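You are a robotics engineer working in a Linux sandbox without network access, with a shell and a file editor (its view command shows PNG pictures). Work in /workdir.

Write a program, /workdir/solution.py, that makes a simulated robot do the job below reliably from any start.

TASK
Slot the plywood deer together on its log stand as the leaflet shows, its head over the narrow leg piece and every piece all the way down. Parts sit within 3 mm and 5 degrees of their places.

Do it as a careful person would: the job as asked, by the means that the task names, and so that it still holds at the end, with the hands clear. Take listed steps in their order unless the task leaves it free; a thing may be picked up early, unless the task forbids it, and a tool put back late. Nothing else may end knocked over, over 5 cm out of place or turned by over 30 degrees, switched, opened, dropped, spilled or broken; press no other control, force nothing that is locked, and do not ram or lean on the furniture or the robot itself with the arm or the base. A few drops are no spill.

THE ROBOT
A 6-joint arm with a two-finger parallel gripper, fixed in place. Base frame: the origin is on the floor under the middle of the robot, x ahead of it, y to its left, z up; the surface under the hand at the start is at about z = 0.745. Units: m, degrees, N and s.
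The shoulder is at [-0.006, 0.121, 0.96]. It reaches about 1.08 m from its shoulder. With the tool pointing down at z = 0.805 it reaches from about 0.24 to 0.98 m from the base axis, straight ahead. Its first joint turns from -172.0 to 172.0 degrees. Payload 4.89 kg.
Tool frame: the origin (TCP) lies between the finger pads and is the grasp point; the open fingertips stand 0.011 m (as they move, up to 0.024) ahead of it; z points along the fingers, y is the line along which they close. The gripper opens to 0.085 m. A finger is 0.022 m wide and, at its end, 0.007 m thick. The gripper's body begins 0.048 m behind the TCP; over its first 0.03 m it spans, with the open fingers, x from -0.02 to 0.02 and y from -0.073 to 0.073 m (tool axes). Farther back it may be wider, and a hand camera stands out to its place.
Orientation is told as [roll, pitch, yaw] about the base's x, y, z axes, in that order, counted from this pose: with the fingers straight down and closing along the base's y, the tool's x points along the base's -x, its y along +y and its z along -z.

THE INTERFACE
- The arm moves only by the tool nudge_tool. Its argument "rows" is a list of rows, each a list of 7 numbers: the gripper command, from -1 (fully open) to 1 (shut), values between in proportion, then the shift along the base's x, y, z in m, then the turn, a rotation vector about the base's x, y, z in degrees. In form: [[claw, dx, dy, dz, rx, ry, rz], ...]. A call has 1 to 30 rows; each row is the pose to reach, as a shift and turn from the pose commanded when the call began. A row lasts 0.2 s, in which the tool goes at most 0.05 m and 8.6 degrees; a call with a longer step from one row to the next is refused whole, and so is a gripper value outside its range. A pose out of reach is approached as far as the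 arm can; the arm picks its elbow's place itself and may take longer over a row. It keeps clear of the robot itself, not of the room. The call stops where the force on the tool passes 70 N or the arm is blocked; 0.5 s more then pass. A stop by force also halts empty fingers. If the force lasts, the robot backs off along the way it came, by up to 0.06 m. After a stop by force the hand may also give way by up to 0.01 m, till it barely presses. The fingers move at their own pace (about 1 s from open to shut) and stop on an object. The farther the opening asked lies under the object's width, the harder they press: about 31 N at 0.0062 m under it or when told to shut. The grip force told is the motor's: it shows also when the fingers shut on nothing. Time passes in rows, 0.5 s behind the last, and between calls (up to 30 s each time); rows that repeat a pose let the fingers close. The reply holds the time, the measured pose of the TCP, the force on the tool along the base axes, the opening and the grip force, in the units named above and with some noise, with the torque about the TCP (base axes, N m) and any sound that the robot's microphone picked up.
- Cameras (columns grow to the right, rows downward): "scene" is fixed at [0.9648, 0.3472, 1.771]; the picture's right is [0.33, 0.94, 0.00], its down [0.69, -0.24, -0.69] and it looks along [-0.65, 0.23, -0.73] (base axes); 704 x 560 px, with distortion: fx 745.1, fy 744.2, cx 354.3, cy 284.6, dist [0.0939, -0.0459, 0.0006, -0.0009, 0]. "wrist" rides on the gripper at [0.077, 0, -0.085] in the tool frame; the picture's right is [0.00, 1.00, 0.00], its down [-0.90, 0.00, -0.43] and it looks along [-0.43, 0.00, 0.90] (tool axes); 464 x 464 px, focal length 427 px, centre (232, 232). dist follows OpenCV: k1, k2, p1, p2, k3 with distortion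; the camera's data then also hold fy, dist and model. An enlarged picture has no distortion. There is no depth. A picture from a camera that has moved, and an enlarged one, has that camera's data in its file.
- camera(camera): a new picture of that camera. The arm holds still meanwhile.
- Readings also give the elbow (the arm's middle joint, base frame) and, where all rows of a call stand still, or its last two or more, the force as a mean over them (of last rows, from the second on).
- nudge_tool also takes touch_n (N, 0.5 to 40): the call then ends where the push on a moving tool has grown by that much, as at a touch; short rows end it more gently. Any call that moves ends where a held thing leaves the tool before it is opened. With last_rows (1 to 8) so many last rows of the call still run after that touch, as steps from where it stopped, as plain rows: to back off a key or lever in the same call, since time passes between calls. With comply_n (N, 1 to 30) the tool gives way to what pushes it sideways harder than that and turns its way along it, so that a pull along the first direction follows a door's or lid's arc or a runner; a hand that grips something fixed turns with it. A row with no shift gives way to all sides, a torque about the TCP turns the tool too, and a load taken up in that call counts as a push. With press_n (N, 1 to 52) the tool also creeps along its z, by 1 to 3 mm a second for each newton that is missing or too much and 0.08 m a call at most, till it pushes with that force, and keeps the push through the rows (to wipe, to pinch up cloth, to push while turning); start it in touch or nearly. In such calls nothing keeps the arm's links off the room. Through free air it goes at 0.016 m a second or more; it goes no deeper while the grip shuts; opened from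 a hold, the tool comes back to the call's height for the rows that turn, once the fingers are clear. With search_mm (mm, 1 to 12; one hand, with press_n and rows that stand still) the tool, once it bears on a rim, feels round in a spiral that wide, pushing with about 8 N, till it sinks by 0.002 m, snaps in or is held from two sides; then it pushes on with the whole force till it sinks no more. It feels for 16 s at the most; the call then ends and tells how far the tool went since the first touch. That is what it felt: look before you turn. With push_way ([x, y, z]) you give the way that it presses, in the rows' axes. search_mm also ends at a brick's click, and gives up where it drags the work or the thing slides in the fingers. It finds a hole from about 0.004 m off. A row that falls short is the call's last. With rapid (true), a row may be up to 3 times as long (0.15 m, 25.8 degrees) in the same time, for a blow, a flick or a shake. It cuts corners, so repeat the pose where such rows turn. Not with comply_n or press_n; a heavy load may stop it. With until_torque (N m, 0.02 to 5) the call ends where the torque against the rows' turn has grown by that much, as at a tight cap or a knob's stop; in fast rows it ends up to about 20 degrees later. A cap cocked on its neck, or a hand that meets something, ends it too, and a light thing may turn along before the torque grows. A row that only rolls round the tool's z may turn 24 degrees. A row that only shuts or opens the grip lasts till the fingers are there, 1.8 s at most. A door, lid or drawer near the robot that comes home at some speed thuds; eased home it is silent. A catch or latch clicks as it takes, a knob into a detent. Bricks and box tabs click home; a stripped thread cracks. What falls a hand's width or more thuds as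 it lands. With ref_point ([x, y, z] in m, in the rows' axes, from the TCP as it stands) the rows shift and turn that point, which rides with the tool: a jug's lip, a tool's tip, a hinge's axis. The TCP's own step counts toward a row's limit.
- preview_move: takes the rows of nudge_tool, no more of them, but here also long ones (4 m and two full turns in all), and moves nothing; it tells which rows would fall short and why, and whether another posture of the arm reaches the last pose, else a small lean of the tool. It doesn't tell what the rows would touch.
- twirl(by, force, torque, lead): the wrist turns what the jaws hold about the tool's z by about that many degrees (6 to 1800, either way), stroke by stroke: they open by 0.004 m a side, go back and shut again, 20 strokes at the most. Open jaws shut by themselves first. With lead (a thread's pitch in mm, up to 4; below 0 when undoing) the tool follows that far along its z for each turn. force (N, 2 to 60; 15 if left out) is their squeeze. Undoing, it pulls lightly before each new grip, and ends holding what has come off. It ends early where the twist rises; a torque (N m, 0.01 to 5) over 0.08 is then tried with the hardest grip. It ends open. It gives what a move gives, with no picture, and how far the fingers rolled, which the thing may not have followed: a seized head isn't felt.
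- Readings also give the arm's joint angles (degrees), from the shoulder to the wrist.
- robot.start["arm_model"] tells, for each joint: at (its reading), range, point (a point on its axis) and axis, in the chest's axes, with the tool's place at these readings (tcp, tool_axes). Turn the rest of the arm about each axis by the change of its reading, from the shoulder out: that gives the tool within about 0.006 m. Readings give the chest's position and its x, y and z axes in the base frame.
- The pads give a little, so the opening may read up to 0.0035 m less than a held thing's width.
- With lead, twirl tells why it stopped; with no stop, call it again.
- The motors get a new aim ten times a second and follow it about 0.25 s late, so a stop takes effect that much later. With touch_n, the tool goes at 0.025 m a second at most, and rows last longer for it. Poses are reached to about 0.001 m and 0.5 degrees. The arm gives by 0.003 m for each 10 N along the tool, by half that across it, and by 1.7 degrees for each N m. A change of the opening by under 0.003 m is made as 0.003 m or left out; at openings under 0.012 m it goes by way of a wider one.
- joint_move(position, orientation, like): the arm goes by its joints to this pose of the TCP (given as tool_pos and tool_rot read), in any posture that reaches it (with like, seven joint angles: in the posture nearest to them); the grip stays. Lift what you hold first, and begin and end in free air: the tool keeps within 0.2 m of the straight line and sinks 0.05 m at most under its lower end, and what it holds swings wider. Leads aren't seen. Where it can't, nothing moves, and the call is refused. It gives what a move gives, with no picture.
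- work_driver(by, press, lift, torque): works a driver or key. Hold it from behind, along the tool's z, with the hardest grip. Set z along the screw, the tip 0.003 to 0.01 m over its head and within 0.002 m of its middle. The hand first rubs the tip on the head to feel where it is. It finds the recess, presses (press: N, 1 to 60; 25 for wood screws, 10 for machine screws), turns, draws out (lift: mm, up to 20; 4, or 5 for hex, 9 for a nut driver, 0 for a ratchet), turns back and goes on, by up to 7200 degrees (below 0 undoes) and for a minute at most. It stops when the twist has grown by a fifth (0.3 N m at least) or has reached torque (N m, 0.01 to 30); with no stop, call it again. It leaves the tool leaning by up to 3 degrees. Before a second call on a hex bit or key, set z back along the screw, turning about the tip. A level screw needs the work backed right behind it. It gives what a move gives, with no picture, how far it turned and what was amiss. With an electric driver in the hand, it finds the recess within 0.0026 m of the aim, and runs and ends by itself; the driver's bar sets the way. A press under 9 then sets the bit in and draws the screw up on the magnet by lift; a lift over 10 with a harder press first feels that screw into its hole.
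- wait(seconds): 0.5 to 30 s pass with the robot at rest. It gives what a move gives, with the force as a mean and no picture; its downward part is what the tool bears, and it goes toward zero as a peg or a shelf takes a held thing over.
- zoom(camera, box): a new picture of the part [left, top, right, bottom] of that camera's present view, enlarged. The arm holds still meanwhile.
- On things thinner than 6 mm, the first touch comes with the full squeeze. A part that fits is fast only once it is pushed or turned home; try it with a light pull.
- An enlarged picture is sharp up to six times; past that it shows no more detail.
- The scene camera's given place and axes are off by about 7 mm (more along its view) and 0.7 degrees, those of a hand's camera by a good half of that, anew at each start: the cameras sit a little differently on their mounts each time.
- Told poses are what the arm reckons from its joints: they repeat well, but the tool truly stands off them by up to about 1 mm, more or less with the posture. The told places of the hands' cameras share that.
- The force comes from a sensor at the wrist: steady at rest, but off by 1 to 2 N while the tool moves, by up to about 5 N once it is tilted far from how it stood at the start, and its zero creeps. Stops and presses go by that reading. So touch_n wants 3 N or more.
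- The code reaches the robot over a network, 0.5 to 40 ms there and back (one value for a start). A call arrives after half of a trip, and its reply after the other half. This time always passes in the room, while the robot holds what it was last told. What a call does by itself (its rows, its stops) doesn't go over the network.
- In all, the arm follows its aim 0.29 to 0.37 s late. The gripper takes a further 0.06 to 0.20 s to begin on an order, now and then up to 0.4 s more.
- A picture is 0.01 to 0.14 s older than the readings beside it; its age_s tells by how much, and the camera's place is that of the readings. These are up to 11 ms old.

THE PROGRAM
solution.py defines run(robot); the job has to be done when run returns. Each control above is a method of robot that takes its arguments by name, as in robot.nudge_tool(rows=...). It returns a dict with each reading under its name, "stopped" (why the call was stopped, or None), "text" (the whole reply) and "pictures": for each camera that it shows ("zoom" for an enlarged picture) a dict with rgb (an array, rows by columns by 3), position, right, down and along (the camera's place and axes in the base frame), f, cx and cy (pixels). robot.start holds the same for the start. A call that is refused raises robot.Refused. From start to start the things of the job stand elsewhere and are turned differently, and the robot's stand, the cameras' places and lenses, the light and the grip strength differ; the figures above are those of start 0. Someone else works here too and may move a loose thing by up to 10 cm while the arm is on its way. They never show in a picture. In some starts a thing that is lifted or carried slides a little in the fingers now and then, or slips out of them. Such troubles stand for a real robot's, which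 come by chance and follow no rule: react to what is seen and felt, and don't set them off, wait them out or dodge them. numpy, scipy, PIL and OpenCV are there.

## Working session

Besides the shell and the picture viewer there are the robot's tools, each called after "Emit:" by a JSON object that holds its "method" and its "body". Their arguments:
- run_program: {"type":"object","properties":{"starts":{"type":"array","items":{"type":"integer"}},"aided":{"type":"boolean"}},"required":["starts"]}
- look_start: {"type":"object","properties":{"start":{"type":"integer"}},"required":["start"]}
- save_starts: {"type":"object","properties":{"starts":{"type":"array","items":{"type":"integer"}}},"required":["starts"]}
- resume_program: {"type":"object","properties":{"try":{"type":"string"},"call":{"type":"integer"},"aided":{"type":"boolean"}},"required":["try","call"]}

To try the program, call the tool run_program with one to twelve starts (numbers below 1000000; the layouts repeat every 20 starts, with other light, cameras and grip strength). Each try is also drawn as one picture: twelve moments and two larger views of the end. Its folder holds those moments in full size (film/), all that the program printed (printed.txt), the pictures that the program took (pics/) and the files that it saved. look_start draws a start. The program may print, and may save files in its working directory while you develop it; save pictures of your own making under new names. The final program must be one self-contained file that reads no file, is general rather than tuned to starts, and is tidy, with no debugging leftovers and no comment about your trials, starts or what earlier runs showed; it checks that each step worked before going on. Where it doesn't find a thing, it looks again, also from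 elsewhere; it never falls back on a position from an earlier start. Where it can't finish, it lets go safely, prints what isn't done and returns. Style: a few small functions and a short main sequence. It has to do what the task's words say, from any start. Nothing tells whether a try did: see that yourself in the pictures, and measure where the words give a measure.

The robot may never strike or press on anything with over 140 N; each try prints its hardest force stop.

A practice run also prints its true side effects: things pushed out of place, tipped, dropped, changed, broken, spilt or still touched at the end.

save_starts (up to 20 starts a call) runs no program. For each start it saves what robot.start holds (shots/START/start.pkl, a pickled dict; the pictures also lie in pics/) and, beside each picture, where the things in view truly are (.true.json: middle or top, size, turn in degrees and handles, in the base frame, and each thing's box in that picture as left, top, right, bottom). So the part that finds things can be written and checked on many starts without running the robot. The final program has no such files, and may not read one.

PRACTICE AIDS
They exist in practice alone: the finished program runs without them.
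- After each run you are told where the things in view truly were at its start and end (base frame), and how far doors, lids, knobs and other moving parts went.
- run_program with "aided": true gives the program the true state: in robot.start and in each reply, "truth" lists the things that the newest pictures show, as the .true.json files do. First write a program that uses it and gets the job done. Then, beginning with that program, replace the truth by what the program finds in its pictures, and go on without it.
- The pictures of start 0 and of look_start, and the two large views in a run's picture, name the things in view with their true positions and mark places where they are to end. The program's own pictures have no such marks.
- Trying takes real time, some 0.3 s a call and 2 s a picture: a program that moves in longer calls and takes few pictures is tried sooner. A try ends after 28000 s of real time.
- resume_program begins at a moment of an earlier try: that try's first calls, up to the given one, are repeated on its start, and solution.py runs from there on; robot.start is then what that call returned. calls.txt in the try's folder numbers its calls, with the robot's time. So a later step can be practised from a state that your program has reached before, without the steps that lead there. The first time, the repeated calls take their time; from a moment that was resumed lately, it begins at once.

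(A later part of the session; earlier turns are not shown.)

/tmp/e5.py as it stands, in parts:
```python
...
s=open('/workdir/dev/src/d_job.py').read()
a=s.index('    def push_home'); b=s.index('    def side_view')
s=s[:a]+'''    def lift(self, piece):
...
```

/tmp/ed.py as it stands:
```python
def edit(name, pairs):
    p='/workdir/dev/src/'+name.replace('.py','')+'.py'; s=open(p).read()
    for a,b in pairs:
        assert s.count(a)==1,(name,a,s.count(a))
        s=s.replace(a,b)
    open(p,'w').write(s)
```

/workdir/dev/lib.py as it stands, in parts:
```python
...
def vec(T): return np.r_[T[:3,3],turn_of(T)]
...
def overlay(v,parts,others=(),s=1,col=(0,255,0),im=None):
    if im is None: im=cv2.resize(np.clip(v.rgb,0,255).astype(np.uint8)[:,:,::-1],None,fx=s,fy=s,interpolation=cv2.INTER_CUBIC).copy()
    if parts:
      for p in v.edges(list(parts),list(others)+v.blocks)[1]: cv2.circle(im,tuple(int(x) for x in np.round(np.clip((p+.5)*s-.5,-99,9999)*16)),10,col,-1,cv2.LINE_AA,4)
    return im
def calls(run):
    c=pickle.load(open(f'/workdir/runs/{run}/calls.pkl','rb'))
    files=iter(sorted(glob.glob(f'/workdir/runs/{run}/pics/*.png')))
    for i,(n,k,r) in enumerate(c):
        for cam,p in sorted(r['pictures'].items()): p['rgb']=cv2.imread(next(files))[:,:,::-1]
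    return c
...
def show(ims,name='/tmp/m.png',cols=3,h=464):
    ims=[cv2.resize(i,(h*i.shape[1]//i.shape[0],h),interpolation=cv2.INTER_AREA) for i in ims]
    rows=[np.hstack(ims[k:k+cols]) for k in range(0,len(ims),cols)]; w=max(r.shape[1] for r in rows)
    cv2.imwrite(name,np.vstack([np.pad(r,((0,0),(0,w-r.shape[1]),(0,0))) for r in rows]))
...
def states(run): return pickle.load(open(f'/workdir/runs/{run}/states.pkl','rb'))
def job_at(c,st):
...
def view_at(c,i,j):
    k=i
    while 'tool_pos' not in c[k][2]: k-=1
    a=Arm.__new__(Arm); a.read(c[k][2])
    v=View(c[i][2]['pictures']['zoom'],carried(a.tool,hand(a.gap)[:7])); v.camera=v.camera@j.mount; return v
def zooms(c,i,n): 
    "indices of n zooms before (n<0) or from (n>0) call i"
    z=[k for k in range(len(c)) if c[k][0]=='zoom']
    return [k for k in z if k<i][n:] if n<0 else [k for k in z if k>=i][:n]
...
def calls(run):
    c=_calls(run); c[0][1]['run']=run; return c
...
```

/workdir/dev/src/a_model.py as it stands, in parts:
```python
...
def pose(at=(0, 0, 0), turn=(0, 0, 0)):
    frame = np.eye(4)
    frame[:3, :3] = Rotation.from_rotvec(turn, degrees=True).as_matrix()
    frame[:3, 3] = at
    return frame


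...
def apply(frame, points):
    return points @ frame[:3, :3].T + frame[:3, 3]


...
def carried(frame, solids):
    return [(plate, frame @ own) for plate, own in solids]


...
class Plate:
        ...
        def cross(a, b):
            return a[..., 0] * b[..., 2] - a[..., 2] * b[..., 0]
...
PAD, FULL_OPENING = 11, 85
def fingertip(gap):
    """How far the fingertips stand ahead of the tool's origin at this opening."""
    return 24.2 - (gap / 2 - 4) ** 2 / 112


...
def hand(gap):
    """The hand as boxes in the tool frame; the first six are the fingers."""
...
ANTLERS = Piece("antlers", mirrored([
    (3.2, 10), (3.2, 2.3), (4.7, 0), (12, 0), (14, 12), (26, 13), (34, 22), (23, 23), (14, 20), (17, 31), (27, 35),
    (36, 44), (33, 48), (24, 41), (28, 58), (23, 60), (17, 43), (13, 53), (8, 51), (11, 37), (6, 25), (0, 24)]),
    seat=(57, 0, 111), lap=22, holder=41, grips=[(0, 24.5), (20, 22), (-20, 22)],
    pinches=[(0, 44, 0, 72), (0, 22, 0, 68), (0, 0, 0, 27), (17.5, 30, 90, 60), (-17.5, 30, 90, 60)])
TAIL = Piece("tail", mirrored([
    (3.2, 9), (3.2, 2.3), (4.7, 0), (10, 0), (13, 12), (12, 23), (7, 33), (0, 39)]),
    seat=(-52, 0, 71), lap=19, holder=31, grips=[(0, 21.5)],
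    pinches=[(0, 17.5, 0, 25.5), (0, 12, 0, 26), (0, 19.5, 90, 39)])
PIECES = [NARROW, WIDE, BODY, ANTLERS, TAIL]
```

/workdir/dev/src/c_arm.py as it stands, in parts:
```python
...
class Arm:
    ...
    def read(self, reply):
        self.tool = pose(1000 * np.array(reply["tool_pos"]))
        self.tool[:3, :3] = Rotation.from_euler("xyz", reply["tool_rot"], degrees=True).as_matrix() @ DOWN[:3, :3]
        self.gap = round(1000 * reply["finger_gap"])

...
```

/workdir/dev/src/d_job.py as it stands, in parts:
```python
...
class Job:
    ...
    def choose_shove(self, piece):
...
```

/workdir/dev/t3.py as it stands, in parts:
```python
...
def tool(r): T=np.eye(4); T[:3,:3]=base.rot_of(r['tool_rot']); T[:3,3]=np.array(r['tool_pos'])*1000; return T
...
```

Emit:
{"method": "run_program", "body": {"starts": [43,102,103,104,105,106,107,108]}}

```text
start 43: the program ran to its end; ended at 599 s after 269 calls; force stops 0; side effects: none; picture: runs/042_start43/film.png
truly, at the start (base frame, m): narrow leg piece middle [0.18, 0.665, 0.793], turned 0.0 degrees; wide leg piece middle [0.52, 0.77, 0.793], turned 0.0 degrees; deer body middle [0.15, 0.77, 0.791], turned 0.0 degrees; antler piece middle [0.585, 0.665, 0.784], turned 0.0 degrees; deer tail middle [0.49, 0.645, 0.773], turned 0.0 degrees; deer kit board middle [0.35, 0.695, 0.754], turned 0.0 degrees; slotted log stand middle [0.35, 0.729, 0.767], turned 0.0 degrees
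truly, at the end (base frame, m): narrow leg piece middle [0.384, 0.729, 0.805], turned 90.0 degrees; wide leg piece middle [0.316, 0.73, 0.805], turned -90.0 degrees; deer body middle [0.365, 0.73, 0.849], turned 0.0 degrees; antler piece middle [0.407, 0.729, 0.895], turned -90.0 degrees; deer tail middle [0.298, 0.73, 0.844], turned -91.0 degrees; slotted log stand middle [0.35, 0.729, 0.767], turned 0.0 degrees; deer kit board middle [0.35, 0.695, 0.754], turned 0.0 degrees; deer leaflet middle [0.359, 0.996, 0.878], turned 0.0 degrees
wide leg piece: drop
antlers: drop
tail: drop
cpu 62 calls 270

start 102: the program ran to its end; ended at 591 s after 267 calls; force stops 0; side effects: none; picture: runs/042_start102/film.png
truly, at the start (base frame, m): narrow leg piece middle [0.03, 0.715, 0.793], turned 0.0 degrees; wide leg piece middle [0.37, 0.82, 0.793], turned 0.0 degrees; deer body middle [0.0, 0.82, 0.791], turned 0.0 degrees; antler piece middle [0.435, 0.715, 0.784], turned 0.0 degrees; deer tail middle [0.34, 0.695, 0.773], turned 0.0 degrees
truly, at the end (base frame, m): narrow leg piece middle [0.235, 0.78, 0.805], turned 90.0 degrees; wide leg piece middle [0.167, 0.78, 0.805], turned -90.0 degrees; deer body middle [0.215, 0.78, 0.849], turned 0.0 degrees; antler piece middle [0.258, 0.78, 0.895], turned 90.0 degrees; deer tail middle [0.149, 0.78, 0.845], turned -90.0 degrees; slotted log stand middle [0.201, 0.779, 0.767], turned 0.0 degrees; deer kit board middle [0.2, 0.745, 0.754], turned 0.0 degrees; deer leaflet middle [0.2, 1.035, 0.878], turned 0.0 degrees
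narrow leg piece: drop
wide leg piece: drop
body: drop
cpu 68 calls 268

start 103: the program ran to its end; ended at 737 s after 333 calls; force stops 0; side effects: none; picture: runs/042_start103/film.png
truly, at the start (base frame, m): narrow leg piece middle [0.18, 0.665, 0.793], turned 0.0 degrees; wide leg piece middle [0.52, 0.77, 0.793], turned 0.0 degrees; deer body middle [0.15, 0.77, 0.791], turned 0.0 degrees; antler piece middle [0.585, 0.665, 0.784], turned 0.0 degrees; deer tail middle [0.49, 0.645, 0.773], turned 0.0 degrees
truly, at the end (base frame, m): narrow leg piece middle [0.384, 0.73, 0.805], turned 90.0 degrees; wide leg piece middle [0.316, 0.73, 0.805], turned -90.0 degrees; deer body middle [0.365, 0.73, 0.849], turned 0.0 degrees; antler piece middle [0.407, 0.729, 0.895], turned -90.0 degrees; deer tail middle [0.298, 0.73, 0.844], turned 91.0 degrees; slotted log stand middle [0.35, 0.729, 0.767], turned 0.0 degrees; deer kit board middle [0.35, 0.695, 0.754], turned 0.0 degrees; deer leaflet middle [0.359, 0.996, 0.878], turned 0.0 degrees
narrow leg piece: drop
wide leg piece: drop
wide leg piece: it slipped out of the fingers
antlers: drop
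cpu 101 calls 334

start 104: the program ran to its end; ended at 569 s after 258 calls; force stops 0; side effects: none; picture: runs/042_start104/film.png
truly, at the start (base frame, m): narrow leg piece middle [0.03, 0.615, 0.793], turned 0.0 degrees; wide leg piece middle [0.37, 0.72, 0.793], turned 0.0 degrees; deer body middle [0.0, 0.72, 0.791], turned 0.0 degrees; antler piece middle [0.435, 0.615, 0.784], turned 0.0 degrees; deer tail middle [0.34, 0.595, 0.773], turned 0.0 degrees
truly, at the end (base frame, m): narrow leg piece middle [0.234, 0.68, 0.805], turned -90.0 degrees; wide leg piece middle [0.166, 0.68, 0.805], turned 90.0 degrees; deer body middle [0.215, 0.68, 0.849], turned 0.0 degrees; antler piece middle [0.257, 0.68, 0.895], turned 90.0 degrees; deer tail middle [0.148, 0.68, 0.844], turned -90.0 degrees; slotted log stand middle [0.2, 0.679, 0.767], turned 0.0 degrees; deer kit board middle [0.2, 0.645, 0.754], turned 0.0 degrees; deer leaflet middle [0.178, 0.942, 0.878], turned 1.0 degrees
narrow leg piece: drop
body: drop
tail: drop
cpu 64 calls 259

start 105: the program ran to its end; ended at 969 s after 438 calls; force stops 0; side effects: none; picture: runs/042_start105/film.png
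truly, at the start (base frame, m): narrow leg piece middle [0.13, 0.665, 0.793], turned 0.0 degrees; wide leg piece middle [0.47, 0.77, 0.793], turned 0.0 degrees; deer body middle [0.1, 0.77, 0.791], turned 0.0 degrees; antler piece middle [0.535, 0.665, 0.784], turned 0.0 degrees; deer tail middle [0.44, 0.645, 0.773], turned 0.0 degrees
truly, at the end (base frame, m): narrow leg piece middle [0.334, 0.731, 0.805], turned -90.0 degrees; wide leg piece middle [0.266, 0.731, 0.805], turned -90.0 degrees; deer body middle [0.314, 0.731, 0.849], turned 0.0 degrees; antler piece middle [0.357, 0.731, 0.895], turned -90.0 degrees; deer tail middle [0.247, 0.731, 0.844], turned -90.0 degrees; slotted log stand middle [0.3, 0.73, 0.767], turned 0.0 degrees; deer kit board middle [0.3, 0.695, 0.754], turned 0.0 degrees; deer leaflet middle [0.369, 0.991, 0.878], turned 1.0 degrees
body: drop
antlers: drop
antlers: the fingers did not close on it
antlers: the fingers did not close on it
antlers: the fingers did not close on it
antlers: the fingers did not close on it
antlers: the fingers did not close on it
antlers: the fingers did not close on it
antlers: the fingers did not close on it
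antlers: the fingers did not close on it
antlers: it slipped out of the fingers
tail: drop
cpu 85 calls 439

start 106: the program ran to its end; ended at 350 s after 176 calls; force stops 0; side effects: none; picture: runs/042_start106/film.png
truly, at the start (base frame, m): narrow leg piece middle [0.03, 0.665, 0.793], turned 0.0 degrees; wide leg piece middle [0.37, 0.77, 0.793], turned 0.0 degrees; deer body middle [0.0, 0.77, 0.791], turned 0.0 degrees; antler piece middle [0.435, 0.665, 0.784], turned 0.0 degrees; deer tail middle [0.34, 0.645, 0.773], turned 0.0 degrees; deer kit board middle [0.2, 0.695, 0.754], turned 0.0 degrees
truly, at the end (base frame, m): narrow leg piece middle [0.234, 0.73, 0.805], turned 90.0 degrees; wide leg piece middle [0.166, 0.73, 0.805], turned -90.0 degrees; deer body middle [0.214, 0.73, 0.849], turned 0.0 degrees; antler piece middle [0.257, 0.73, 0.895], turned -90.0 degrees; deer tail middle [0.148, 0.73, 0.844], turned 90.0 degrees; slotted log stand middle [0.2, 0.729, 0.767], turned 0.0 degrees; deer kit board middle [0.2, 0.695, 0.754], turned 0.0 degrees; deer leaflet middle [0.21, 0.987, 0.878], turned 0.0 degrees
narrow leg piece: drop
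wide leg piece: drop
cpu 33 calls 177

start 107: the program ran to its end; ended at 411 s after 198 calls; force stops 0; side effects: none; picture: runs/042_start107/film.png
truly, at the start (base frame, m): narrow leg piece middle [0.18, 0.615, 0.793], turned 0.0 degrees; wide leg piece middle [0.52, 0.72, 0.793], turned 0.0 degrees; deer body middle [0.15, 0.72, 0.791], turned 0.0 degrees; antler piece middle [0.585, 0.615, 0.784], turned 0.0 degrees; deer tail middle [0.49, 0.595, 0.773], turned 0.0 degrees
truly, at the end (base frame, m): narrow leg piece middle [0.384, 0.68, 0.805], turned 90.0 degrees; wide leg piece middle [0.316, 0.68, 0.805], turned 90.0 degrees; deer body middle [0.364, 0.68, 0.849], turned 1.0 degrees; antler piece middle [0.407, 0.68, 0.895], turned 91.0 degrees; deer tail middle [0.298, 0.679, 0.844], turned 89.0 degrees; slotted log stand middle [0.35, 0.679, 0.767], turned 0.0 degrees; deer kit board middle [0.35, 0.645, 0.754], turned 0.0 degrees; deer leaflet middle [0.288, 0.941, 0.878], turned -1.0 degrees
antlers: drop
tail: drop
cpu 44 calls 199

start 108: the program ran to its end; ended at 718 s after 300 calls; force stops 0; side effects: none; picture: runs/042_start108/film.png
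truly, at the start (base frame, m): narrow leg piece middle [0.13, 0.615, 0.793], turned 0.0 degrees; wide leg piece middle [0.47, 0.72, 0.793], turned 0.0 degrees; deer body middle [0.1, 0.72, 0.791], turned 0.0 degrees; antler piece middle [0.535, 0.615, 0.784], turned 0.0 degrees; deer tail middle [0.44, 0.595, 0.773], turned 0.0 degrees
truly, at the end (base frame, m): narrow leg piece middle [0.334, 0.68, 0.805], turned -90.0 degrees; wide leg piece middle [0.266, 0.68, 0.805], turned 90.0 degrees; deer body middle [0.315, 0.68, 0.849], turned 0.0 degrees; antler piece middle [0.357, 0.681, 0.895], turned -90.0 degrees; deer tail middle [0.298, 0.686, 0.783], turned -135.0 degrees; slotted log stand middle [0.3, 0.679, 0.767], turned 0.0 degrees; deer kit board middle [0.3, 0.645, 0.754], turned 0.0 degrees; deer leaflet middle [0.3, 0.939, 0.878], turned 2.0 degrees
narrow leg piece: drop
wide leg piece: drop
tail: drop
there is no way to get at the tail
Not fitted: tail
cpu 121 calls 301
```

```bash
cd /workdir; grep -n -E 'DROP|TROUBLE|grip|pick|put|shove' runs/042_start105/log.txt | sed -n 8,60p; grep -n -B1 -A8 'pick antlers' runs/042_start105/log.txt | sed -n 10,50p; cat /tmp/sheet.py; cat dev/calls.py
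```

```text
59:[97] pick body
62:[107] put body
68:  DROP body (312.2 730.8 894.3 0.2 -179.9 0.0)
69:[112] TROUBLE drop
75:    grip [0] 6 (534.7 664.8 802.6 179.8 -0.3 -0.2)
76:[123] pick antlers
79:[134] put antlers
80:  DROP antlers (383.9 723.4 953.8 140.7 -111.9 0.1)
81:[136] TROUBLE drop
87:    grip [196] 60 (423.2 684.3 775.4 -69.5 -145.7 -12.4)
88:[155] pick antlers
90:[163] TROUBLE the fingers did not close on it
94:    grip [196] 60 (419.6 682.5 776 -71.2 -145.1 -12.5)
95:[172] pick antlers
97:[181] TROUBLE the fingers did not close on it
101:    grip [173] 27 (430.6 707.4 780.4 49.9 -152.7 8.6)
102:[190] pick antlers
105:[198] TROUBLE the fingers did not close on it
109:    grip [196] 60 (415 680.2 775.4 -74.5 -143.6 -13.2)
110:[207] pick antlers
112:[216] TROUBLE the fingers did not close on it
116:    grip [173] 27 (426.7 704.6 780.7 47.6 -153.5 8.3)
117:[225] pick antlers
120:[233] TROUBLE the fingers did not close on it
124:    grip [196] 60 (411.1 677.6 775.6 -76.5 -142.6 -13.6)
125:[241] pick antlers
127:[250] TROUBLE the fingers did not close on it
131:    grip [197] 60 (407.3 676 775.7 -147.8 81 25.9)
132:[259] pick antlers
134:[267] TROUBLE the fingers did not close on it
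140:    grip [196] 60 (403.8 672.3 775.8 -83.5 -139.3 -14.6)
141:[279] pick antlers
143:[288] TROUBLE the fingers did not close on it
149:    grip [193] 60 (402.7 664.7 773.1 152.4 -95.8 0.2)
150:[301] pick antlers
153:[312] put antlers
155:[314] TROUBLE it slipped out of the fingers
159:    grip [104] 72 (148.8 711.4 778.6 146.6 -30.9 64.7)
160:[329] pick antlers
163:[339] put antlers
176:    grip [0] 6 (439.5 644.7 799.9 179.9 -0.7 -0.2)
177:[353] pick tail
180:[363] put tail
181:  DROP tail (439.5 644.4 975.8 -179.9 0 -0.2)
182:[364] TROUBLE drop
188:    grip [108] 39 (434.6 692.7 778.8 -164.3 46.1 30.4)
189:[386] pick tail
192:[397] put tail
200:    grip [33] 25.5 (-1.3 635.6 779.1 -106.8 95.5 44.3)
201:[413] pick tail
204:[423] put tail
84-    fit bodyx4 v2 0.75 (300.1 730.5 753.7 0 0 -0.4) d(0.2 0.2 0 0 0 -0.1)
--
87-    grip [196] 60 (423.2 684.3 775.4 -69.5 -145.7 -12.4)
88:[155] pick antlers
89-    fit antlerx1 v1 0.78 (438.4 713.6 757 83.5 -39.8 -39.8) d(0.3 -0.1 0.2 -0.1 -0.1 0.0)
90-[163] TROUBLE the fingers did not close on it
91-[165] find_again antlers
92-[165] inspect antlers
93-    fit antlerx1 v2 0.87 (435.1 711.4 757.3 83.1 -40.8 -40.7) d(-0.1 0.5 3.7 -0.1 -1.3 0.2)
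94-    grip [196] 60 (419.6 682.5 776 -71.2 -145.1 -12.5)
95:[172] pick antlers
96-    fit antlerx1 v1 0.79 (435.6 711.3 757.5 83.1 -40.8 -40.7) d(0.4 -0.1 0.2 -0.1 0 0.0)
97-[181] TROUBLE the fingers did not close on it
98-[183] find_again antlers
99-[183] inspect antlers
100-    fit antlerx1 v2 0.87 (432.4 708.8 756.8 82.7 -41.8 -42.1) d(0.4 -0.5 3.7 -0.1 -1.5 -0.2)
101-    grip [173] 27 (430.6 707.4 780.4 49.9 -152.7 8.6)
102:[190] pick antlers
103-    fit antlerx1 v1 0.72 (432.5 709.2 757 82.7 -41.8 -42.2) d(0.1 0.4 0.2 0 0 0)
104-  STOP 197 stopped in row 1: the held thing left the tool; the commanded pose is now the measured one
105-[198] TROUBLE the fingers did not close on it
106-[200] find_again antlers
107-[200] inspect antlers
108-    fit antlerx1 v2 0.89 (431.9 708.4 756.8 82.5 -42.8 -42.8) d(0 0 0.7 0.2 -1.1 0.2)
109-    grip [196] 60 (415 680.2 775.4 -74.5 -143.6 -13.2)
110:[207] pick antlers
111-    fit antlerx1 v1 0.79 (432 708.1 757 82.4 -42.8 -42.6) d(0.2 -0.3 0.2 -0.1 0 0.1)
112-[216] TROUBLE the fingers did not close on it
113-[218] find_again antlers
114-[218] inspect antlers
115-    fit antlerx1 v2 0.89 (428.6 706 757.2 82.3 -43.3 -43.4) d(0.1 0.4 4.1 0 -0.7 -0.1)
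116-    grip [173] 27 (426.7 704.6 780.7 47.6 -153.5 8.3)
117:[225] pick antlers
118-    fit antlerx1 v1 0.73 (428.6 706 757.4 82.3 -43.3 -43.5) d(0 0 0.2 0 0 -0.1)
119-  STOP 232 stopped in row 2: the held thing left the tool; the commanded pose is now the measured one
120-[233] TROUBLE the fingers did not close on it
121-[235] find_again antlers
122-[235] inspect antlers
123-    fit antlerx1 v2 0.89 (428.7 705.3 757 82.1 -44 -44.0) d(0.6 -0.2 0.3 0.1 -0.9 0.0)
124-    grip [196] 60 (411.1 677.6 775.6 -76.5 -142.6 -13.6)
125:[241] pick antlers
import sys
exec(open('/workdir/dev/lib.py').read())
def sheet(spec,cols=5,h=300):
    ims=[]
    for run,a,b in spec:
        fs=sorted(glob.glob(f'/workdir/runs/{run}/pics/*zoom.png'))
        for f in (fs[a:b] if a<0 or b is None else [f for f in fs if a<=int(f.split('/')[-1][:3])<=b]):
            im=cv2.imread(f); j=json.load(open(f[:-3]+'json')); cv2.putText(im,f.split('/')[-1][:3]+' '+str(np.round(np.array(j['position'])*1000).astype(int)),(5,25),0,0.8,(0,0,255),2); ims.append(im)
    show(ims,'/tmp/m.png',cols,h)
sheet(*eval(sys.argv[1]))
import pickle,sys,numpy as np
c=pickle.load(open(f'/workdir/runs/{sys.argv[1]}/calls.pkl','rb'))
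for i in range(int(sys.argv[2]),int(sys.argv[3])+1):
    n,k,r=c[i]
    if n=='nudge_tool': print(i,len(k['rows']),np.round(np.array(k['rows'][-1])*[1,1e3,1e3,1e3,1,1,1],1).tolist(),'T' if 'touch_n' in k else '','->',np.round(np.array(r['tool_pos'])*1e3,1).tolist(),r['tool_rot'],r['ft_force'],round(r['finger_gap']*1e3,1),(r['stopped'] or '')[:20],[x[:60] for x in r if 'reach' in x or 'sound' in x])
    else: print(i,n,k)
```

```bash
cd /workdir; python dev/calls.py 042_start105 155 165;  python dev/calls.py 042_start105 190 199; cat > /tmp/c.py <<'E'
exec(open('/workdir/dev/lib.py').read())
R='042_start105'; c=calls(R); S=states(R)
ims=[]
for st in [s for s in S if s[1]=='pick' and s[0] in (155,190,301)]:
    j=job_at(c,st); i=zooms(c,st[0],1)[0]; v=view_at(c,i,j); fr=j.loose[ANTLERS]
    k={155:196,190:173,301:193}[st[0]]; g,w=ANTLERS.grips[k]
    im=overlay(v,[(ANTLERS,fr)],s=2); im=overlay(v,carried(fr@g,hand(int(w))[:1]+hand(int(w))[3:4]),s=2,col=(0,0,255),im=im); ims.append(im)
show(ims,cols=3,h=560)
E
python /tmp/c.py
```

```text
155 6 [-0.7, 0.0, 0.0, 0.0, 0.0, 0.0, -0.0]  -> [370.8, 703.7, 928.3] [0.0, 0.0, -11.9] [0.2, -0.9, -1.1] 73.9  []
156 14 [-0.7, 61.1, -30.1, -55.6, 10.8, 17.5, -38.7]  -> [431.8, 673.2, 873.2] [0.2, 20.0, -51.0] [-0.6, -0.5, 0.0] 73.9  []
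157 4 [-0.7, -0.0, 0.1, -60.1, 0.0, 0.0, 0.0]  -> [431.6, 673.5, 813.4] [0.2, 20.0, -51.0] [0.3, -0.7, 0.1] 73.9  []
158 wait {'seconds': 0.6}
159 zoom {'camera': 'wrist', 'box': [78, 98, 365, 384]}
160 2 [-0.7, -1.4, 2.2, -7.4, -0.1, -0.0, 0.0]  -> [429.7, 676.0, 805.8] [0.2, 20.0, -51.0] [0.0, -0.8, 0.1] 73.9  []
161 14 [-0.7, -6.7, 8.5, -30.1, -0.0, 0.0, 0.0] T -> [423.9, 684.2, 776.1] [0.2, 20.0, -51.0] [-0.1, -0.8, 0.8] 73.9  []
162 6 [1.0, 0.0, 0.0, 0.0, 0.0, 0.0, -0.0]  -> [423.7, 684.2, 777.4] [0.1, 20.0, -51.0] [-1.4, -1.5, 3.8] 53.2  []
163 6 [-0.6, 0.0, 0.0, 0.0, -0.0, -0.0, -0.0]  -> [423.7, 684.2, 777.4] [0.1, 20.0, -51.0] [-0.3, -0.5, -0.3] 66.9  []
164 7 [-0.6, 11.8, -14.7, 52.5, -0.0, 0.0, -0.0]  -> [435.4, 669.4, 828.0] [0.1, 20.0, -51.0] [-0.3, 0.0, -0.5] 66.9  []
165 3 [-0.6, -0.0, -0.1, 39.2, 0.0, 0.0, 0.0]  -> [435.0, 669.3, 867.7] [0.1, 20.0, -51.0] [0.2, -0.2, -0.4] 66.9  []
190 6 [0.0, 0.0, 0.0, 0.0, -0.0, 0.0, -0.0]  -> [416.2, 634.5, 877.8] [-0.2, -15.0, 95.3] [0.1, -0.6, -1.0] 41.2  []
191 21 [0.0, 25.5, 81.2, 0.0, -33.3, 15.4, -57.1]  -> [441.7, 714.7, 878.0] [0.3, 20.0, 36.3] [-0.6, -1.2, -0.7] 41.2  []
192 4 [0.0, 0.0, 0.2, -60.0, -0.0, 0.0, 0.0]  -> [441.8, 715.2, 818.1] [0.3, 20.0, 36.3] [-0.4, -0.7, -0.3] 41.2  []
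193 wait {'seconds': 0.6}
194 zoom {'camera': 'wrist', 'box': [82, 64, 362, 345]}
195 2 [0.0, -2.1, -1.2, -7.4, 0.0, 0.0, -0.0]  -> [439.2, 714.4, 811.3] [0.3, 20.0, 36.3] [-0.5, -0.6, 0.1] 41.2  []
196 14 [0.0, -8.8, -6.5, -30.3, -0.0, 0.0, -0.0] T -> [431.1, 707.6, 780.4] [0.3, 20.0, 36.3] [-0.7, -0.5, -0.1] 41.2  []
197 6 [1.0, 0.0, 0.0, 0.0, -0.0, -0.0, -0.0]  -> [432.3, 708.8, 785.4] [0.4, 19.7, 36.3] [-0.9, -0.6, 0.6] 0.0 stopped in row 1: th []
198 6 [0.7, 0.0, 0.0, 0.0, -0.0, -0.0, -0.0]  -> [432.4, 708.9, 785.8] [0.4, 19.7, 36.3] [-0.9, -0.3, 0.5] 14.0  []
199 7 [0.7, 15.2, 10.7, 52.1, -0.0, -0.0, -0.0]  -> [447.4, 719.6, 837.1] [0.4, 19.8, 36.3] [-0.5, -0.8, -1.1] 14.0  []
```

View /tmp/m.png

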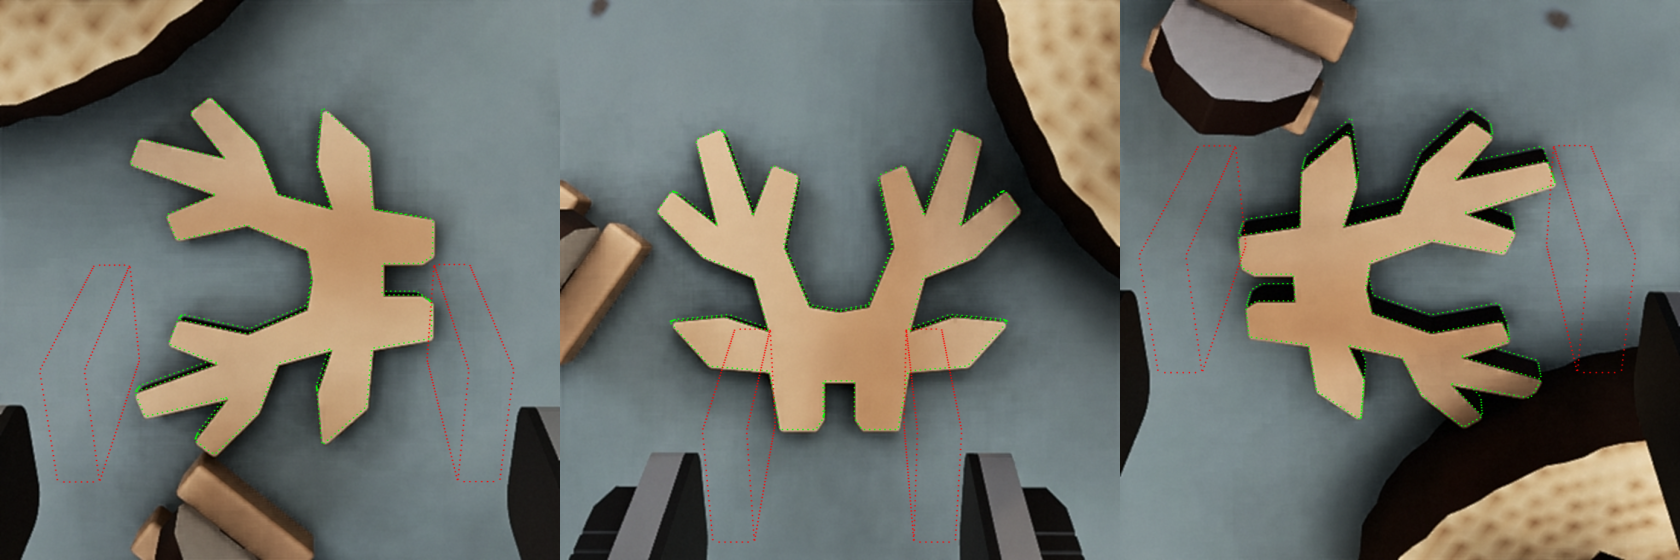

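```bash
cd /workdir; cat > dev/pinchcheck.py <<'E'
exec(open('/workdir/dev/lib.py').read())
def judge(piece,tool,width):
    tip=tool@pose(fingertip(width)*Z); up=-np.sign(tool[1,2])
    def met(y,m):
        pts=piece.rim+y*up*Y; p=apply(inv(tip),pts); k=(np.abs(p[:,0])<PAD+m)&(p[:,2]<m)&(np.abs(p[:,1])<width/2+7); return p[k],pts[k]
    (a,pa),(b,pb)=met(2,-0.7),met(3,0.7)
    if len(a)<2: return 'none'
    lo,hi=a[:,1].min(),a[:,1].max(); across=np.cross(tip[:3,1],Y)
    L,H=pa[a[:,1]<lo+0.4]@across,pa[a[:,1]>hi-0.4]@across
    skew=max(L.min()-H.max(),H.min()-L.max(),0)
    over=max(b[:,1].max()-hi,lo-b[:,1].min())
    bad=abs(hi-lo-width)>2 or over>1.5 or skew>0.15*width or abs(hi+lo)>2
    return f"{'!' if bad else ''}{hi-lo:.0f}/{over:.0f}/{skew:.0f}"
if __name__=='__main__':
  for piece in PIECES:
    G=[g for g in piece.grips if g[1]>6][::2]
    print(piece.name)
    for k in range(0,len(G),14):
        g=G[k:k+14]; print('  ',vec(g[6][0]@pose(fingertip(g[6][1])*Z))[[0,2]],g[0][1],' '.join(f'{judge(piece,*x):>9}' for x in g[::2]))
E
python dev/pinchcheck.py
```

```text
narrow leg piece
   [ 0. 45.] 44    44/0/0    44/0/0    44/0/0    44/0/0    44/0/0    44/0/0    44/0/0
   [ 0. 60.] 44    44/0/0    44/0/0    44/0/0    44/0/0    44/0/0    44/0/0    44/0/0
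   [ 0. 32.] 44    44/0/0    44/0/0    44/0/0    44/0/0    44/0/0    44/0/0    44/0/0
   [ 0. 12.] 44    44/0/0    44/0/0    44/0/0    44/0/0    44/0/0    44/0/0    44/0/0
   [16.5  9. ] 11    11/0/0    11/0/0    11/0/0    11/0/0    11/0/0    11/1/0    11/0/0
   [-16.5   9. ] 11    11/0/0    11/0/0    11/0/0    11/0/0    11/0/0    11/1/0    11/0/0
   [14. 39.] 78    78/0/0    78/0/0    78/0/0    78/0/0    78/0/0    78/0/0    78/0/0
   [-14.  39.] 78    78/0/0    78/0/0    78/0/0    78/0/0    78/0/0    78/0/0    78/0/0
wide leg piece
   [ 0. 55.] 58    58/0/0    58/0/0    58/0/0    58/0/0    58/0/0    58/0/0    58/0/0
   [ 0. 24.] 54    54/0/0    54/0/0    54/0/0    55/0/0    54/0/0    54/1/0    54/0/0
   [ 0. 10.] 54    54/0/0    54/0/0    54/0/0    54/0/0    54/0/0    54/0/0    54/0/0
   [21.5  9. ] 11    11/0/0    11/0/0    11/0/0    11/0/0    11/0/0   !11/2/0    11/0/0
   [-21.5   9. ] 11    11/0/0    11/0/0    11/0/0    11/0/0    11/0/0   !11/2/0    11/0/0
   [16.5 39. ] 78    78/0/0    78/0/0    78/0/0    78/0/0    78/0/0    78/0/0    78/0/0
   [-16.5  39. ] 78    78/0/0    78/0/0    78/0/0    78/0/0    78/0/0    78/0/0    78/0/0
body
   [68.6 57.6] 51    51/0/0    51/0/0    51/0/0    51/0/0    51/0/0    51/0/0    51/0/0
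   [12. 16.] 32    32/0/0    32/0/0    32/0/0    32/0/0    32/0/0    32/0/0    32/0/0
   [-15.  16.] 32    32/0/0    32/0/0    32/0/0    32/0/0    32/0/0    32/0/0    32/0/0
   [-44.  16.] 32    32/0/0    32/0/0    32/0/0    32/0/0    32/0/0    32/0/0    32/0/0
antlers
   [ 0. 44.] 72    71/0/0    71/0/0    71/0/0    71/0/0    71/0/0    71/0/0    71/0/0
   [ 0. 22.] 68    67/0/0    67/0/0    67/0/0    67/0/0    67/0/0    67/0/0    67/0/0
   [0. 0.] 27   !25/0/0   !24/0/0    26/1/0    27/0/0   !24/0/0   !27/7/0   !25/1/0
   [17.5 30. ] 60  !41/12/2   !48/4/0   !46/6/3  !60/0/11   !53/0/1   !48/0/1  !41/12/2
   [-17.5  30. ] 60  !41/12/2   !46/6/3   !48/5/0  !60/0/11   !48/0/1   !53/0/1  !41/12/2
tail
   [ 0.  17.5] 25.5    26/0/0    26/0/0    25/0/0    26/0/0    26/0/0    25/0/0    26/0/0
   [ 0. 12.] 26    26/0/0    26/0/0    26/0/0    26/0/0    26/0/0    26/0/0    26/0/0
   [ 0.  19.5] 39   !36/3/0    38/0/4    38/0/4    39/0/0    39/0/4    39/0/4   !36/3/0
```

```bash
cd /workdir; cat > /tmp/f.py <<'E'
exec(open('/tmp/ed.py').read())
edit('a_model',[('(0, 0, 0, 27), (17.5, 30, 90, 60), (-17.5, 30, 90, 60)]','(0, 2.5, 0, 26), (9.5, 26.3, 90, 52.5), (-9.5, 26.3, 90, 52.5)]')])
E
python /tmp/f.py; python dev/pinchcheck.py | sed -n '/antlers/,$p'; grep -n -E 'DROP|TROUBLE|grip|pick|put|shove|find_' runs/042_start108/log.txt | tail -12; tail -5 runs/042_start108/log.txt; ls runs/042_start108/film | tail -3; python /tmp/sheet.py '([("042_start108",-3,None)],3,500)'; cat dev/mc.py
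```

```text
antlers
   [ 0. 44.] 72    71/0/0    71/0/0    71/0/0    71/0/0    71/0/0    71/0/0    71/0/0
   [ 0. 22.] 68    67/0/0    67/0/0    67/0/0    67/0/0    67/0/0    67/0/0    67/0/0
   [0.  2.5] 26    26/0/0    26/0/0    26/1/0   !39/0/0    25/0/0   !28/6/0    26/0/0
   [ 9.5 26.3] 52.5    53/0/1    52/0/0    53/0/1   !53/2/1    52/1/0   !53/7/1    53/0/1
   [-9.5 26.3] 52.5    53/0/1    53/0/1    52/0/0   !53/2/1   !53/7/1    52/1/0    53/0/1
tail
   [ 0.  17.5] 25.5    26/0/0    26/0/0    25/0/0    26/0/0    26/0/0    25/0/0    26/0/0
   [ 0. 12.] 26    26/0/0    26/0/0    26/0/0    26/0/0    26/0/0    26/0/0    26/0/0
   [ 0.  19.5] 39   !36/3/0    38/0/4    38/0/4    39/0/0    39/0/4    39/0/4   !36/3/0
107:[191] find_again tail
110:[196] find_fallen tail
112:[208] shove tail
113:[215] find_again tail
118:[225] find_fallen tail
120:[238] shove tail
121:[245] find_again tail
126:[255] find_fallen tail
128:[269] shove tail
129:[275] find_again tail
134:[286] find_fallen tail
136:[299] TROUBLE there is no way to get at the tail
    fit tailx1 v2 0.05 (273.2 712.6 783.8 86.5 33.2 33.9) d(-1.9 0.4 -1.5 0.4 -1 0.1)
[286] find_fallen tail
    fit tailx1 v3 0.90 (283.8 699.7 784 85.3 33.6 35.8) d(-0.4 3.4 1.4 -0.3 -0.7 1.3)
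[299] TROUBLE there is no way to get at the tail
{'camerascene': 2.0, 'nudge_tool': 540.7, 'zoomwrist': 85.7, 'wait': 19.3, 'zoomscene': 4.6}
09_473s.png
10_590s.png
11_718s.png
"""planner Monte-Carlo: mc.py N [only indices]"""
import os; os.environ['OMP_NUM_THREADS']=os.environ['OPENBLAS_NUM_THREADS']='1'
exec(open('/workdir/dev/lib.py').read())
from scipy.optimize import linprog
import multiprocessing as mp, collections
RUNS=[r.split('/')[-2] for r in sorted(glob.glob('/workdir/runs/03[258]_*/states.pkl'))]
def base(run):
    c=pickle.load(open(f'/workdir/runs/{run}/calls.pkl','rb')); start=c[0][2]
    for p in start['pictures'].values(): p['rgb']=np.zeros((8,8,3),np.uint8)
    d=[s for s in states(run) if s[1]=='pick'][0][3]
    return start,d
BASES=[b for b in map(base,RUNS) if len(b[1]['loose'])==5]
class R: Refused=RuntimeError
def who(): return '/'.join(sys._getframe(n).f_code.co_name[:6] for n in (3,2))
def mkjob(b,k):
    start,d=b; r=R(); r.start=start; j=Job(r)
    j.mount,j.stand,j.board,j.floor=d['mount'],d['stand'],d['board'],d['floor']
    j.homes={BYNAME[n]:f for n,f in d['loose'].items()}; j.last_seen=dict(j.homes)
    j.fixtures=carried(j.board,[LEAFLET])+[(p.holder,f) for p,f in j.homes.items()]
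    j.fitted=PIECES[:k]; j.loose={p:j.homes[p] for p in PIECES[k+1:]}
    a=j.arm
    j.hits=[]
    def move(goal,step=40):
        tall=[x for x in j.things() if isinstance(x[0],Piece) and (j.held or x[0] is not PIECES[k]) or x[0] is LEAFLET[0]]
        pts=cloud_of(tall); tree=KDTree(pts)
        for t in a.path(a.tool,goal,8):
            if clashes(carried(t,hand(a.gap)),pts,0): j.hits.append('HAND:'+who()+':'+''.join(getattr(x[0],'name','leaf')[:4] for x in tall if clashes(carried(t,hand(a.gap)),cloud_of([x]),0))); break
            if j.held and norm((t@j.held[0][1]-j.seats(PIECES[k])[0])[:2,3])>4 and t[2,3]>a.tool[2,3]+3 and tree.query(cloud_of(carried(t,j.held)))[0].min()<1.5: j.hits.append('HELD:'+who()); break
        a.tool=a.commanded=goal
    def jaws(o): a.gap=round(min(o,85))
    a.move=a.feel=move; a.jaws=jaws; j.snap=lambda *x: None
    return j
def height(j,P):
    h=np.where(np.all(np.abs(apply(inv(j.board),P)[:,:2])<BOARD_SIZE/2,1),j.floor,j.floor-9)
    for pl,f in j.fixtures[1:]:
        L=apply(inv(f),np.c_[P[:,:2],np.full(len(P),j.floor)]); h=np.where((np.abs(L[:,0])<pl.high[0])&(np.abs(L[:,1])<11.4),j.floor+10,h)
    return np.where(norm(P[:,:2]-j.stand[:2,3],axis=1)<72,j.floor+24.8,h)
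def lay(j,p,xy,yaw,side):
    T=pose(turn=yaw*Z)@pose(turn=90*side*X); under=p.cloud[np.abs(p.cloud[:,1]+3*side)<.01]; com=under.mean(0)
    Q=apply(T,under-com); h=height(j,Q+(*xy,0))
    r=linprog([0,0,1],A_ub=-np.c_[Q[:,:2],np.ones(len(Q))],b_ub=-h,bounds=[(-.8,.8),(-.8,.8),(None,None)]); a,b,c=r.x
    n=unit(np.array([-a,-b,1])); 
    if n[2]<0.8: return None
    f=pose((*xy,c),unit(np.cross(Z,n))*np.degrees(np.arccos(min(n[2],1))))@T@pose(-com)
    P=apply(f,under); f=raised(f,np.max(height(j,P)-P[:,2]))
    tall=[s for s in j.things(p) if s[0] is not LOG[0] and not any(s[0] is q.holder for q in PIECES)]
    if KDTree(cloud_of(tall)).query(cloud_of([(p,f)]))[0].min()<2.5: return None
    return f
def sample(i):
    rng=np.random.default_rng(i); b=BASES[rng.integers(len(BASES))]; k=int(rng.integers(5)); j=mkjob(b,k); p=PIECES[k]
    home,seat=j.homes[p][:2,3],j.seats(p)[0][:2,3]; kind=rng.choice(3,p=[.45,.4,.15])
    while True:
        xy=[home+rng.normal(0,32,2),home+(seat-home)*rng.uniform(0,1.1)+rng.normal(0,45,2),apply(j.board,np.r_[rng.uniform(-1,1,2)*(330,165),0])[:2]][kind]
        if apply(inv(j.board),np.r_[xy,754])[1]>170: continue
        yaw,side=rng.uniform(0,360),rng.choice([1,-1]); f=lay(j,p,xy,yaw,side)
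        if f is not None: j.loose[p]=f; return j,p,kind
def relay(j,p,f):
    side=1 if f[2,1]>0 else -1; under=p.cloud[np.abs(p.cloud[:,1]+3*side)<.01]
    g=lay(j,p,apply(f,under.mean(0))[:2],np.degrees(np.arctan2(f[1,0],f[0,0])),side)
    return f if g is None else g
def trial(i):
    t0=time.process_time(); j,p,kind=sample(i); f0=j.loose[p]; story=[]; a=j.arm; end='steps'
    for step in range(8):
        f=j.loose[p]; a.gap=85; j.held=[]; a.holding=0
        a.tool=a.commanded=pose((*f[:2,3],j.floor+260),a.bearing(f[:3,3])*Z)@pose(-max(60,norm((f[:3,3]-a.shoulder)[:2])-740)*X)@DOWN
        try: j.look(apply(f,p.middle),(-75,75)[step%2],280,50,0)
        except Trouble: pass
        try:
            grip,width=j.choose_grip(p)
            if (grip is None or j.covered(p)) and (push:=j.choose_shove(p)):
                j.last_seen[p]=f; j.shove(p,*push); j.loose[p]=relay(j,p,j.last_seen[p]); story.append('shove'); continue
            if grip is None: raise Lost()
            story.append('g%d'%[k for k,x in enumerate(p.grips) if x[0] is grip][0]) if len(sys.argv)>2 else 0
            j.last_look=lambda piece,frame: frame
            def jaws(o): a.gap=round(min(o,85)) if o else round(width)
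            keep=a.jaws; a.jaws=jaws
            try: j.pick(p,grip,width)
            finally: a.jaws=keep
            j.measure_hold=lambda to_seat: None; j.slot_in=lambda seat,tool: a.move(tool) or True
            j.lift(p)
            if j.put(p): story.append('seat'); end='ok'; break
            j.loose[p]=raised(a.tool@j.held[0][1],4); story.append('rest')
        except Trouble as t:
            story.append('T:'+str(t)[-16:])
            if j.held: f=relay(j,p,pose((a.tool@j.held[0][1]-f)[:3,3]*(1,1,0))@f)
            j.loose[p]=f
        except Lost as t: end='lost'; break
    story+=sorted(set(j.hits))
    if j.hits and end=='ok': end='hit'
    L=inv(j.board)@f0; m=apply(L,p.middle)
    return i,end,p.name[:6],int(kind),np.round(m).astype(int).tolist(),round(np.degrees(np.arccos(min(1,abs(f0[2,1]))))),story,round(time.process_time()-t0)
if __name__=='__main__':
    idx=[int(x) for x in sys.argv[2].split(',')] if len(sys.argv)>2 else range(int(sys.argv[1]))
    with mp.Pool(int(os.environ.get('NP',os.cpu_count()))) as pool: res=pool.map(trial,idx,1)
    pickle.dump(res,open('/tmp/mc.pkl','wb'))
    for r in [r for r in res if r[1]!='ok' or len(sys.argv)>2][:45]: print(*r)
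    print(collections.Counter(r[1] for r in res), collections.Counter(s for r in res for s in r[6]),'cpu mean',np.mean([r[-1] for r in res]),'max',max(r[-1] for r in res))
```

View /tmp/m.png

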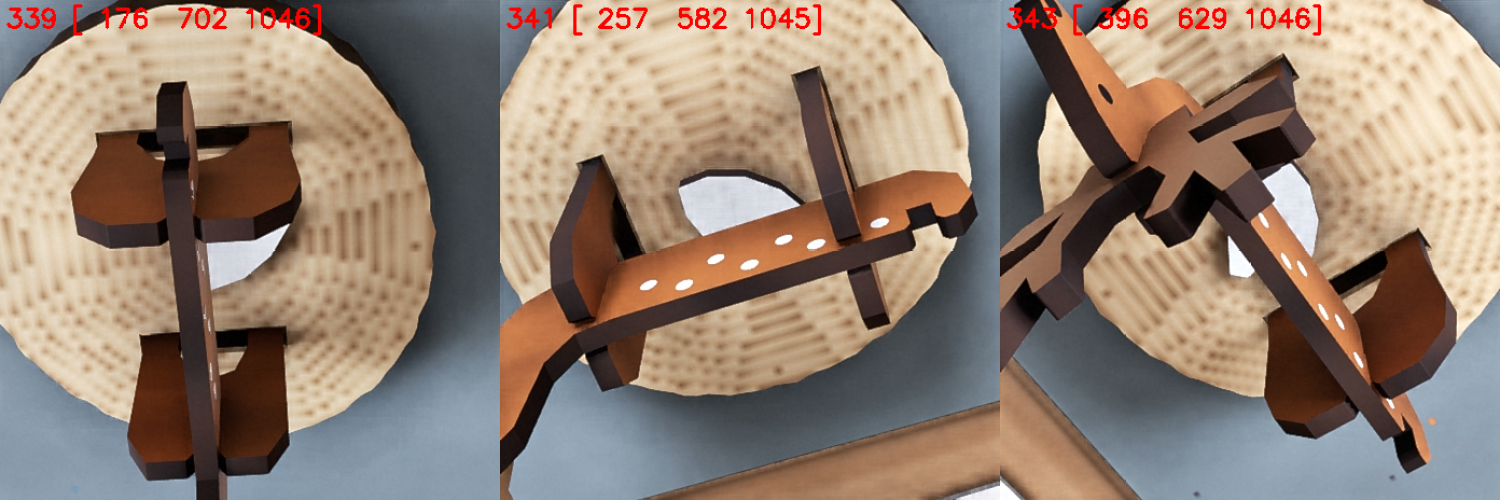

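```bash
cd /workdir; sed -n '104,137p' runs/042_start108/log.txt; cat > /tmp/c.py <<'E'
exec(open('/workdir/dev/lib.py').read())
R='042_start108'; c=calls(R); S=states(R)
ims=[]
for st in [s for s in S if s[1]=='shove']:
    j=job_at(c,st); i=zooms(c,st[0],-2)[0]; v=view_at(c,i,j); fr=j.loose[TAIL]
    start,way=j.choose_shove(TAIL); print(apply(inv(j.stand)@fr,TAIL.middle),way,vec(inv(j.stand)@start@pose(24*Z)),start[:3,2])
    im=overlay(v,[(TAIL,fr)],s=2); im=overlay(v,carried(start,hand(0)[:1]+hand(0)[3:4]),s=2,col=(0,0,255),im=im); ims.append(im)
show(ims,cols=3,h=520)
E
python /tmp/c.py
```

```text
[187] put tail
  DROP tail (277.1 671 1029.2 112.4 -140.4 0.2)
[189] TROUBLE drop
[191] find_again tail
[191] watch_deer
    fit antlerx5 v2 0.74 (299.6 680.5 754.3 0 0.1 0.4) d(0.2 -0.1 0 0 0 -0.1)
[196] find_fallen tail
    fit tailx1 v3 0.83 (293.5 674.6 782.7 86.7 32.7 34.4) d(-4.5 -3.5 -0.8 -5.6 8.4 -12.2)*
[208] shove tail
[215] find_again tail
[215] watch_deer
    fit antlerx5 v2 0.75 (299.3 680.4 754.5 0 0.1 0.4) d(-0.3 -0.1 0.2 0 0 0)
[221] inspect tail
    fit tailx1 v2 0.24 (278.8 680 787.9 87.2 32.9 31.7) d(0 4.2 8.4 0.8 -1.6 -0.8)
[225] find_fallen tail
    fit tailx1 v3 0.85 (281.8 680.9 783.3 86.6 33.8 33.9) d(3.1 -5 -1.1 1.2 -1.8 0.5)*
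[238] shove tail
[245] find_again tail
[245] watch_deer
    fit antlerx5 v2 0.74 (299.4 680.6 754.3 0 0.1 0.4) d(0.1 0.1 -0.2 0 0 0.0)
[251] inspect tail
    fit tailx1 v2 0.14 (280.8 706.1 782.8 86 35 35.0) d(1.3 -0.7 -2.2 -0.3 1.5 -0.2)
[255] find_fallen tail
    fit tailx1 v3 0.88 (281.6 690.3 783.5 86.5 34.2 34.5) d(-2.6 -10.4 -2.1 -13.2 3.1 -3.7)*
[269] shove tail
[275] find_again tail
[275] watch_deer
    fit antlerx5 v2 0.67 (299.2 680.4 754.8 0 0.1 0.3) d(-0.2 -0.1 0.4 0 0 -0.1)
[281] inspect tail
    fit tailx1 v2 0.05 (273.2 712.6 783.8 86.5 33.2 33.9) d(-1.9 0.4 -1.5 0.4 -1 0.1)
[286] find_fallen tail
    fit tailx1 v3 0.90 (283.8 699.7 784 85.3 33.6 35.8) d(-0.4 3.4 1.4 -0.3 -0.7 1.3)
[299] TROUBLE there is no way to get at the tail
{'camerascene': 2.0, 'nudge_tool': 540.7, 'zoomwrist': 85.7, 'wait': 19.3, 'zoomscene': 4.6}
[  6.93 -20.35  28.15] [-19.92  11.5    0.  ] [  29.    -37.31   32.12 -113.    113.75   25.  ] [ 0.    0.42 -0.91]
[ -4.33 -13.74  28.42] [ 0. 23.  0.] [ -8.46 -35.4   36.15 -97.17  97.72  45.26] [ 0.    0.77 -0.64]
[-4.28 -4.39 28.83] [-5.95 22.22  0.  ] [  -5.68  -25.77   36.6  -111.38   86.02   51.85] [-0.2   0.74 -0.64]
```

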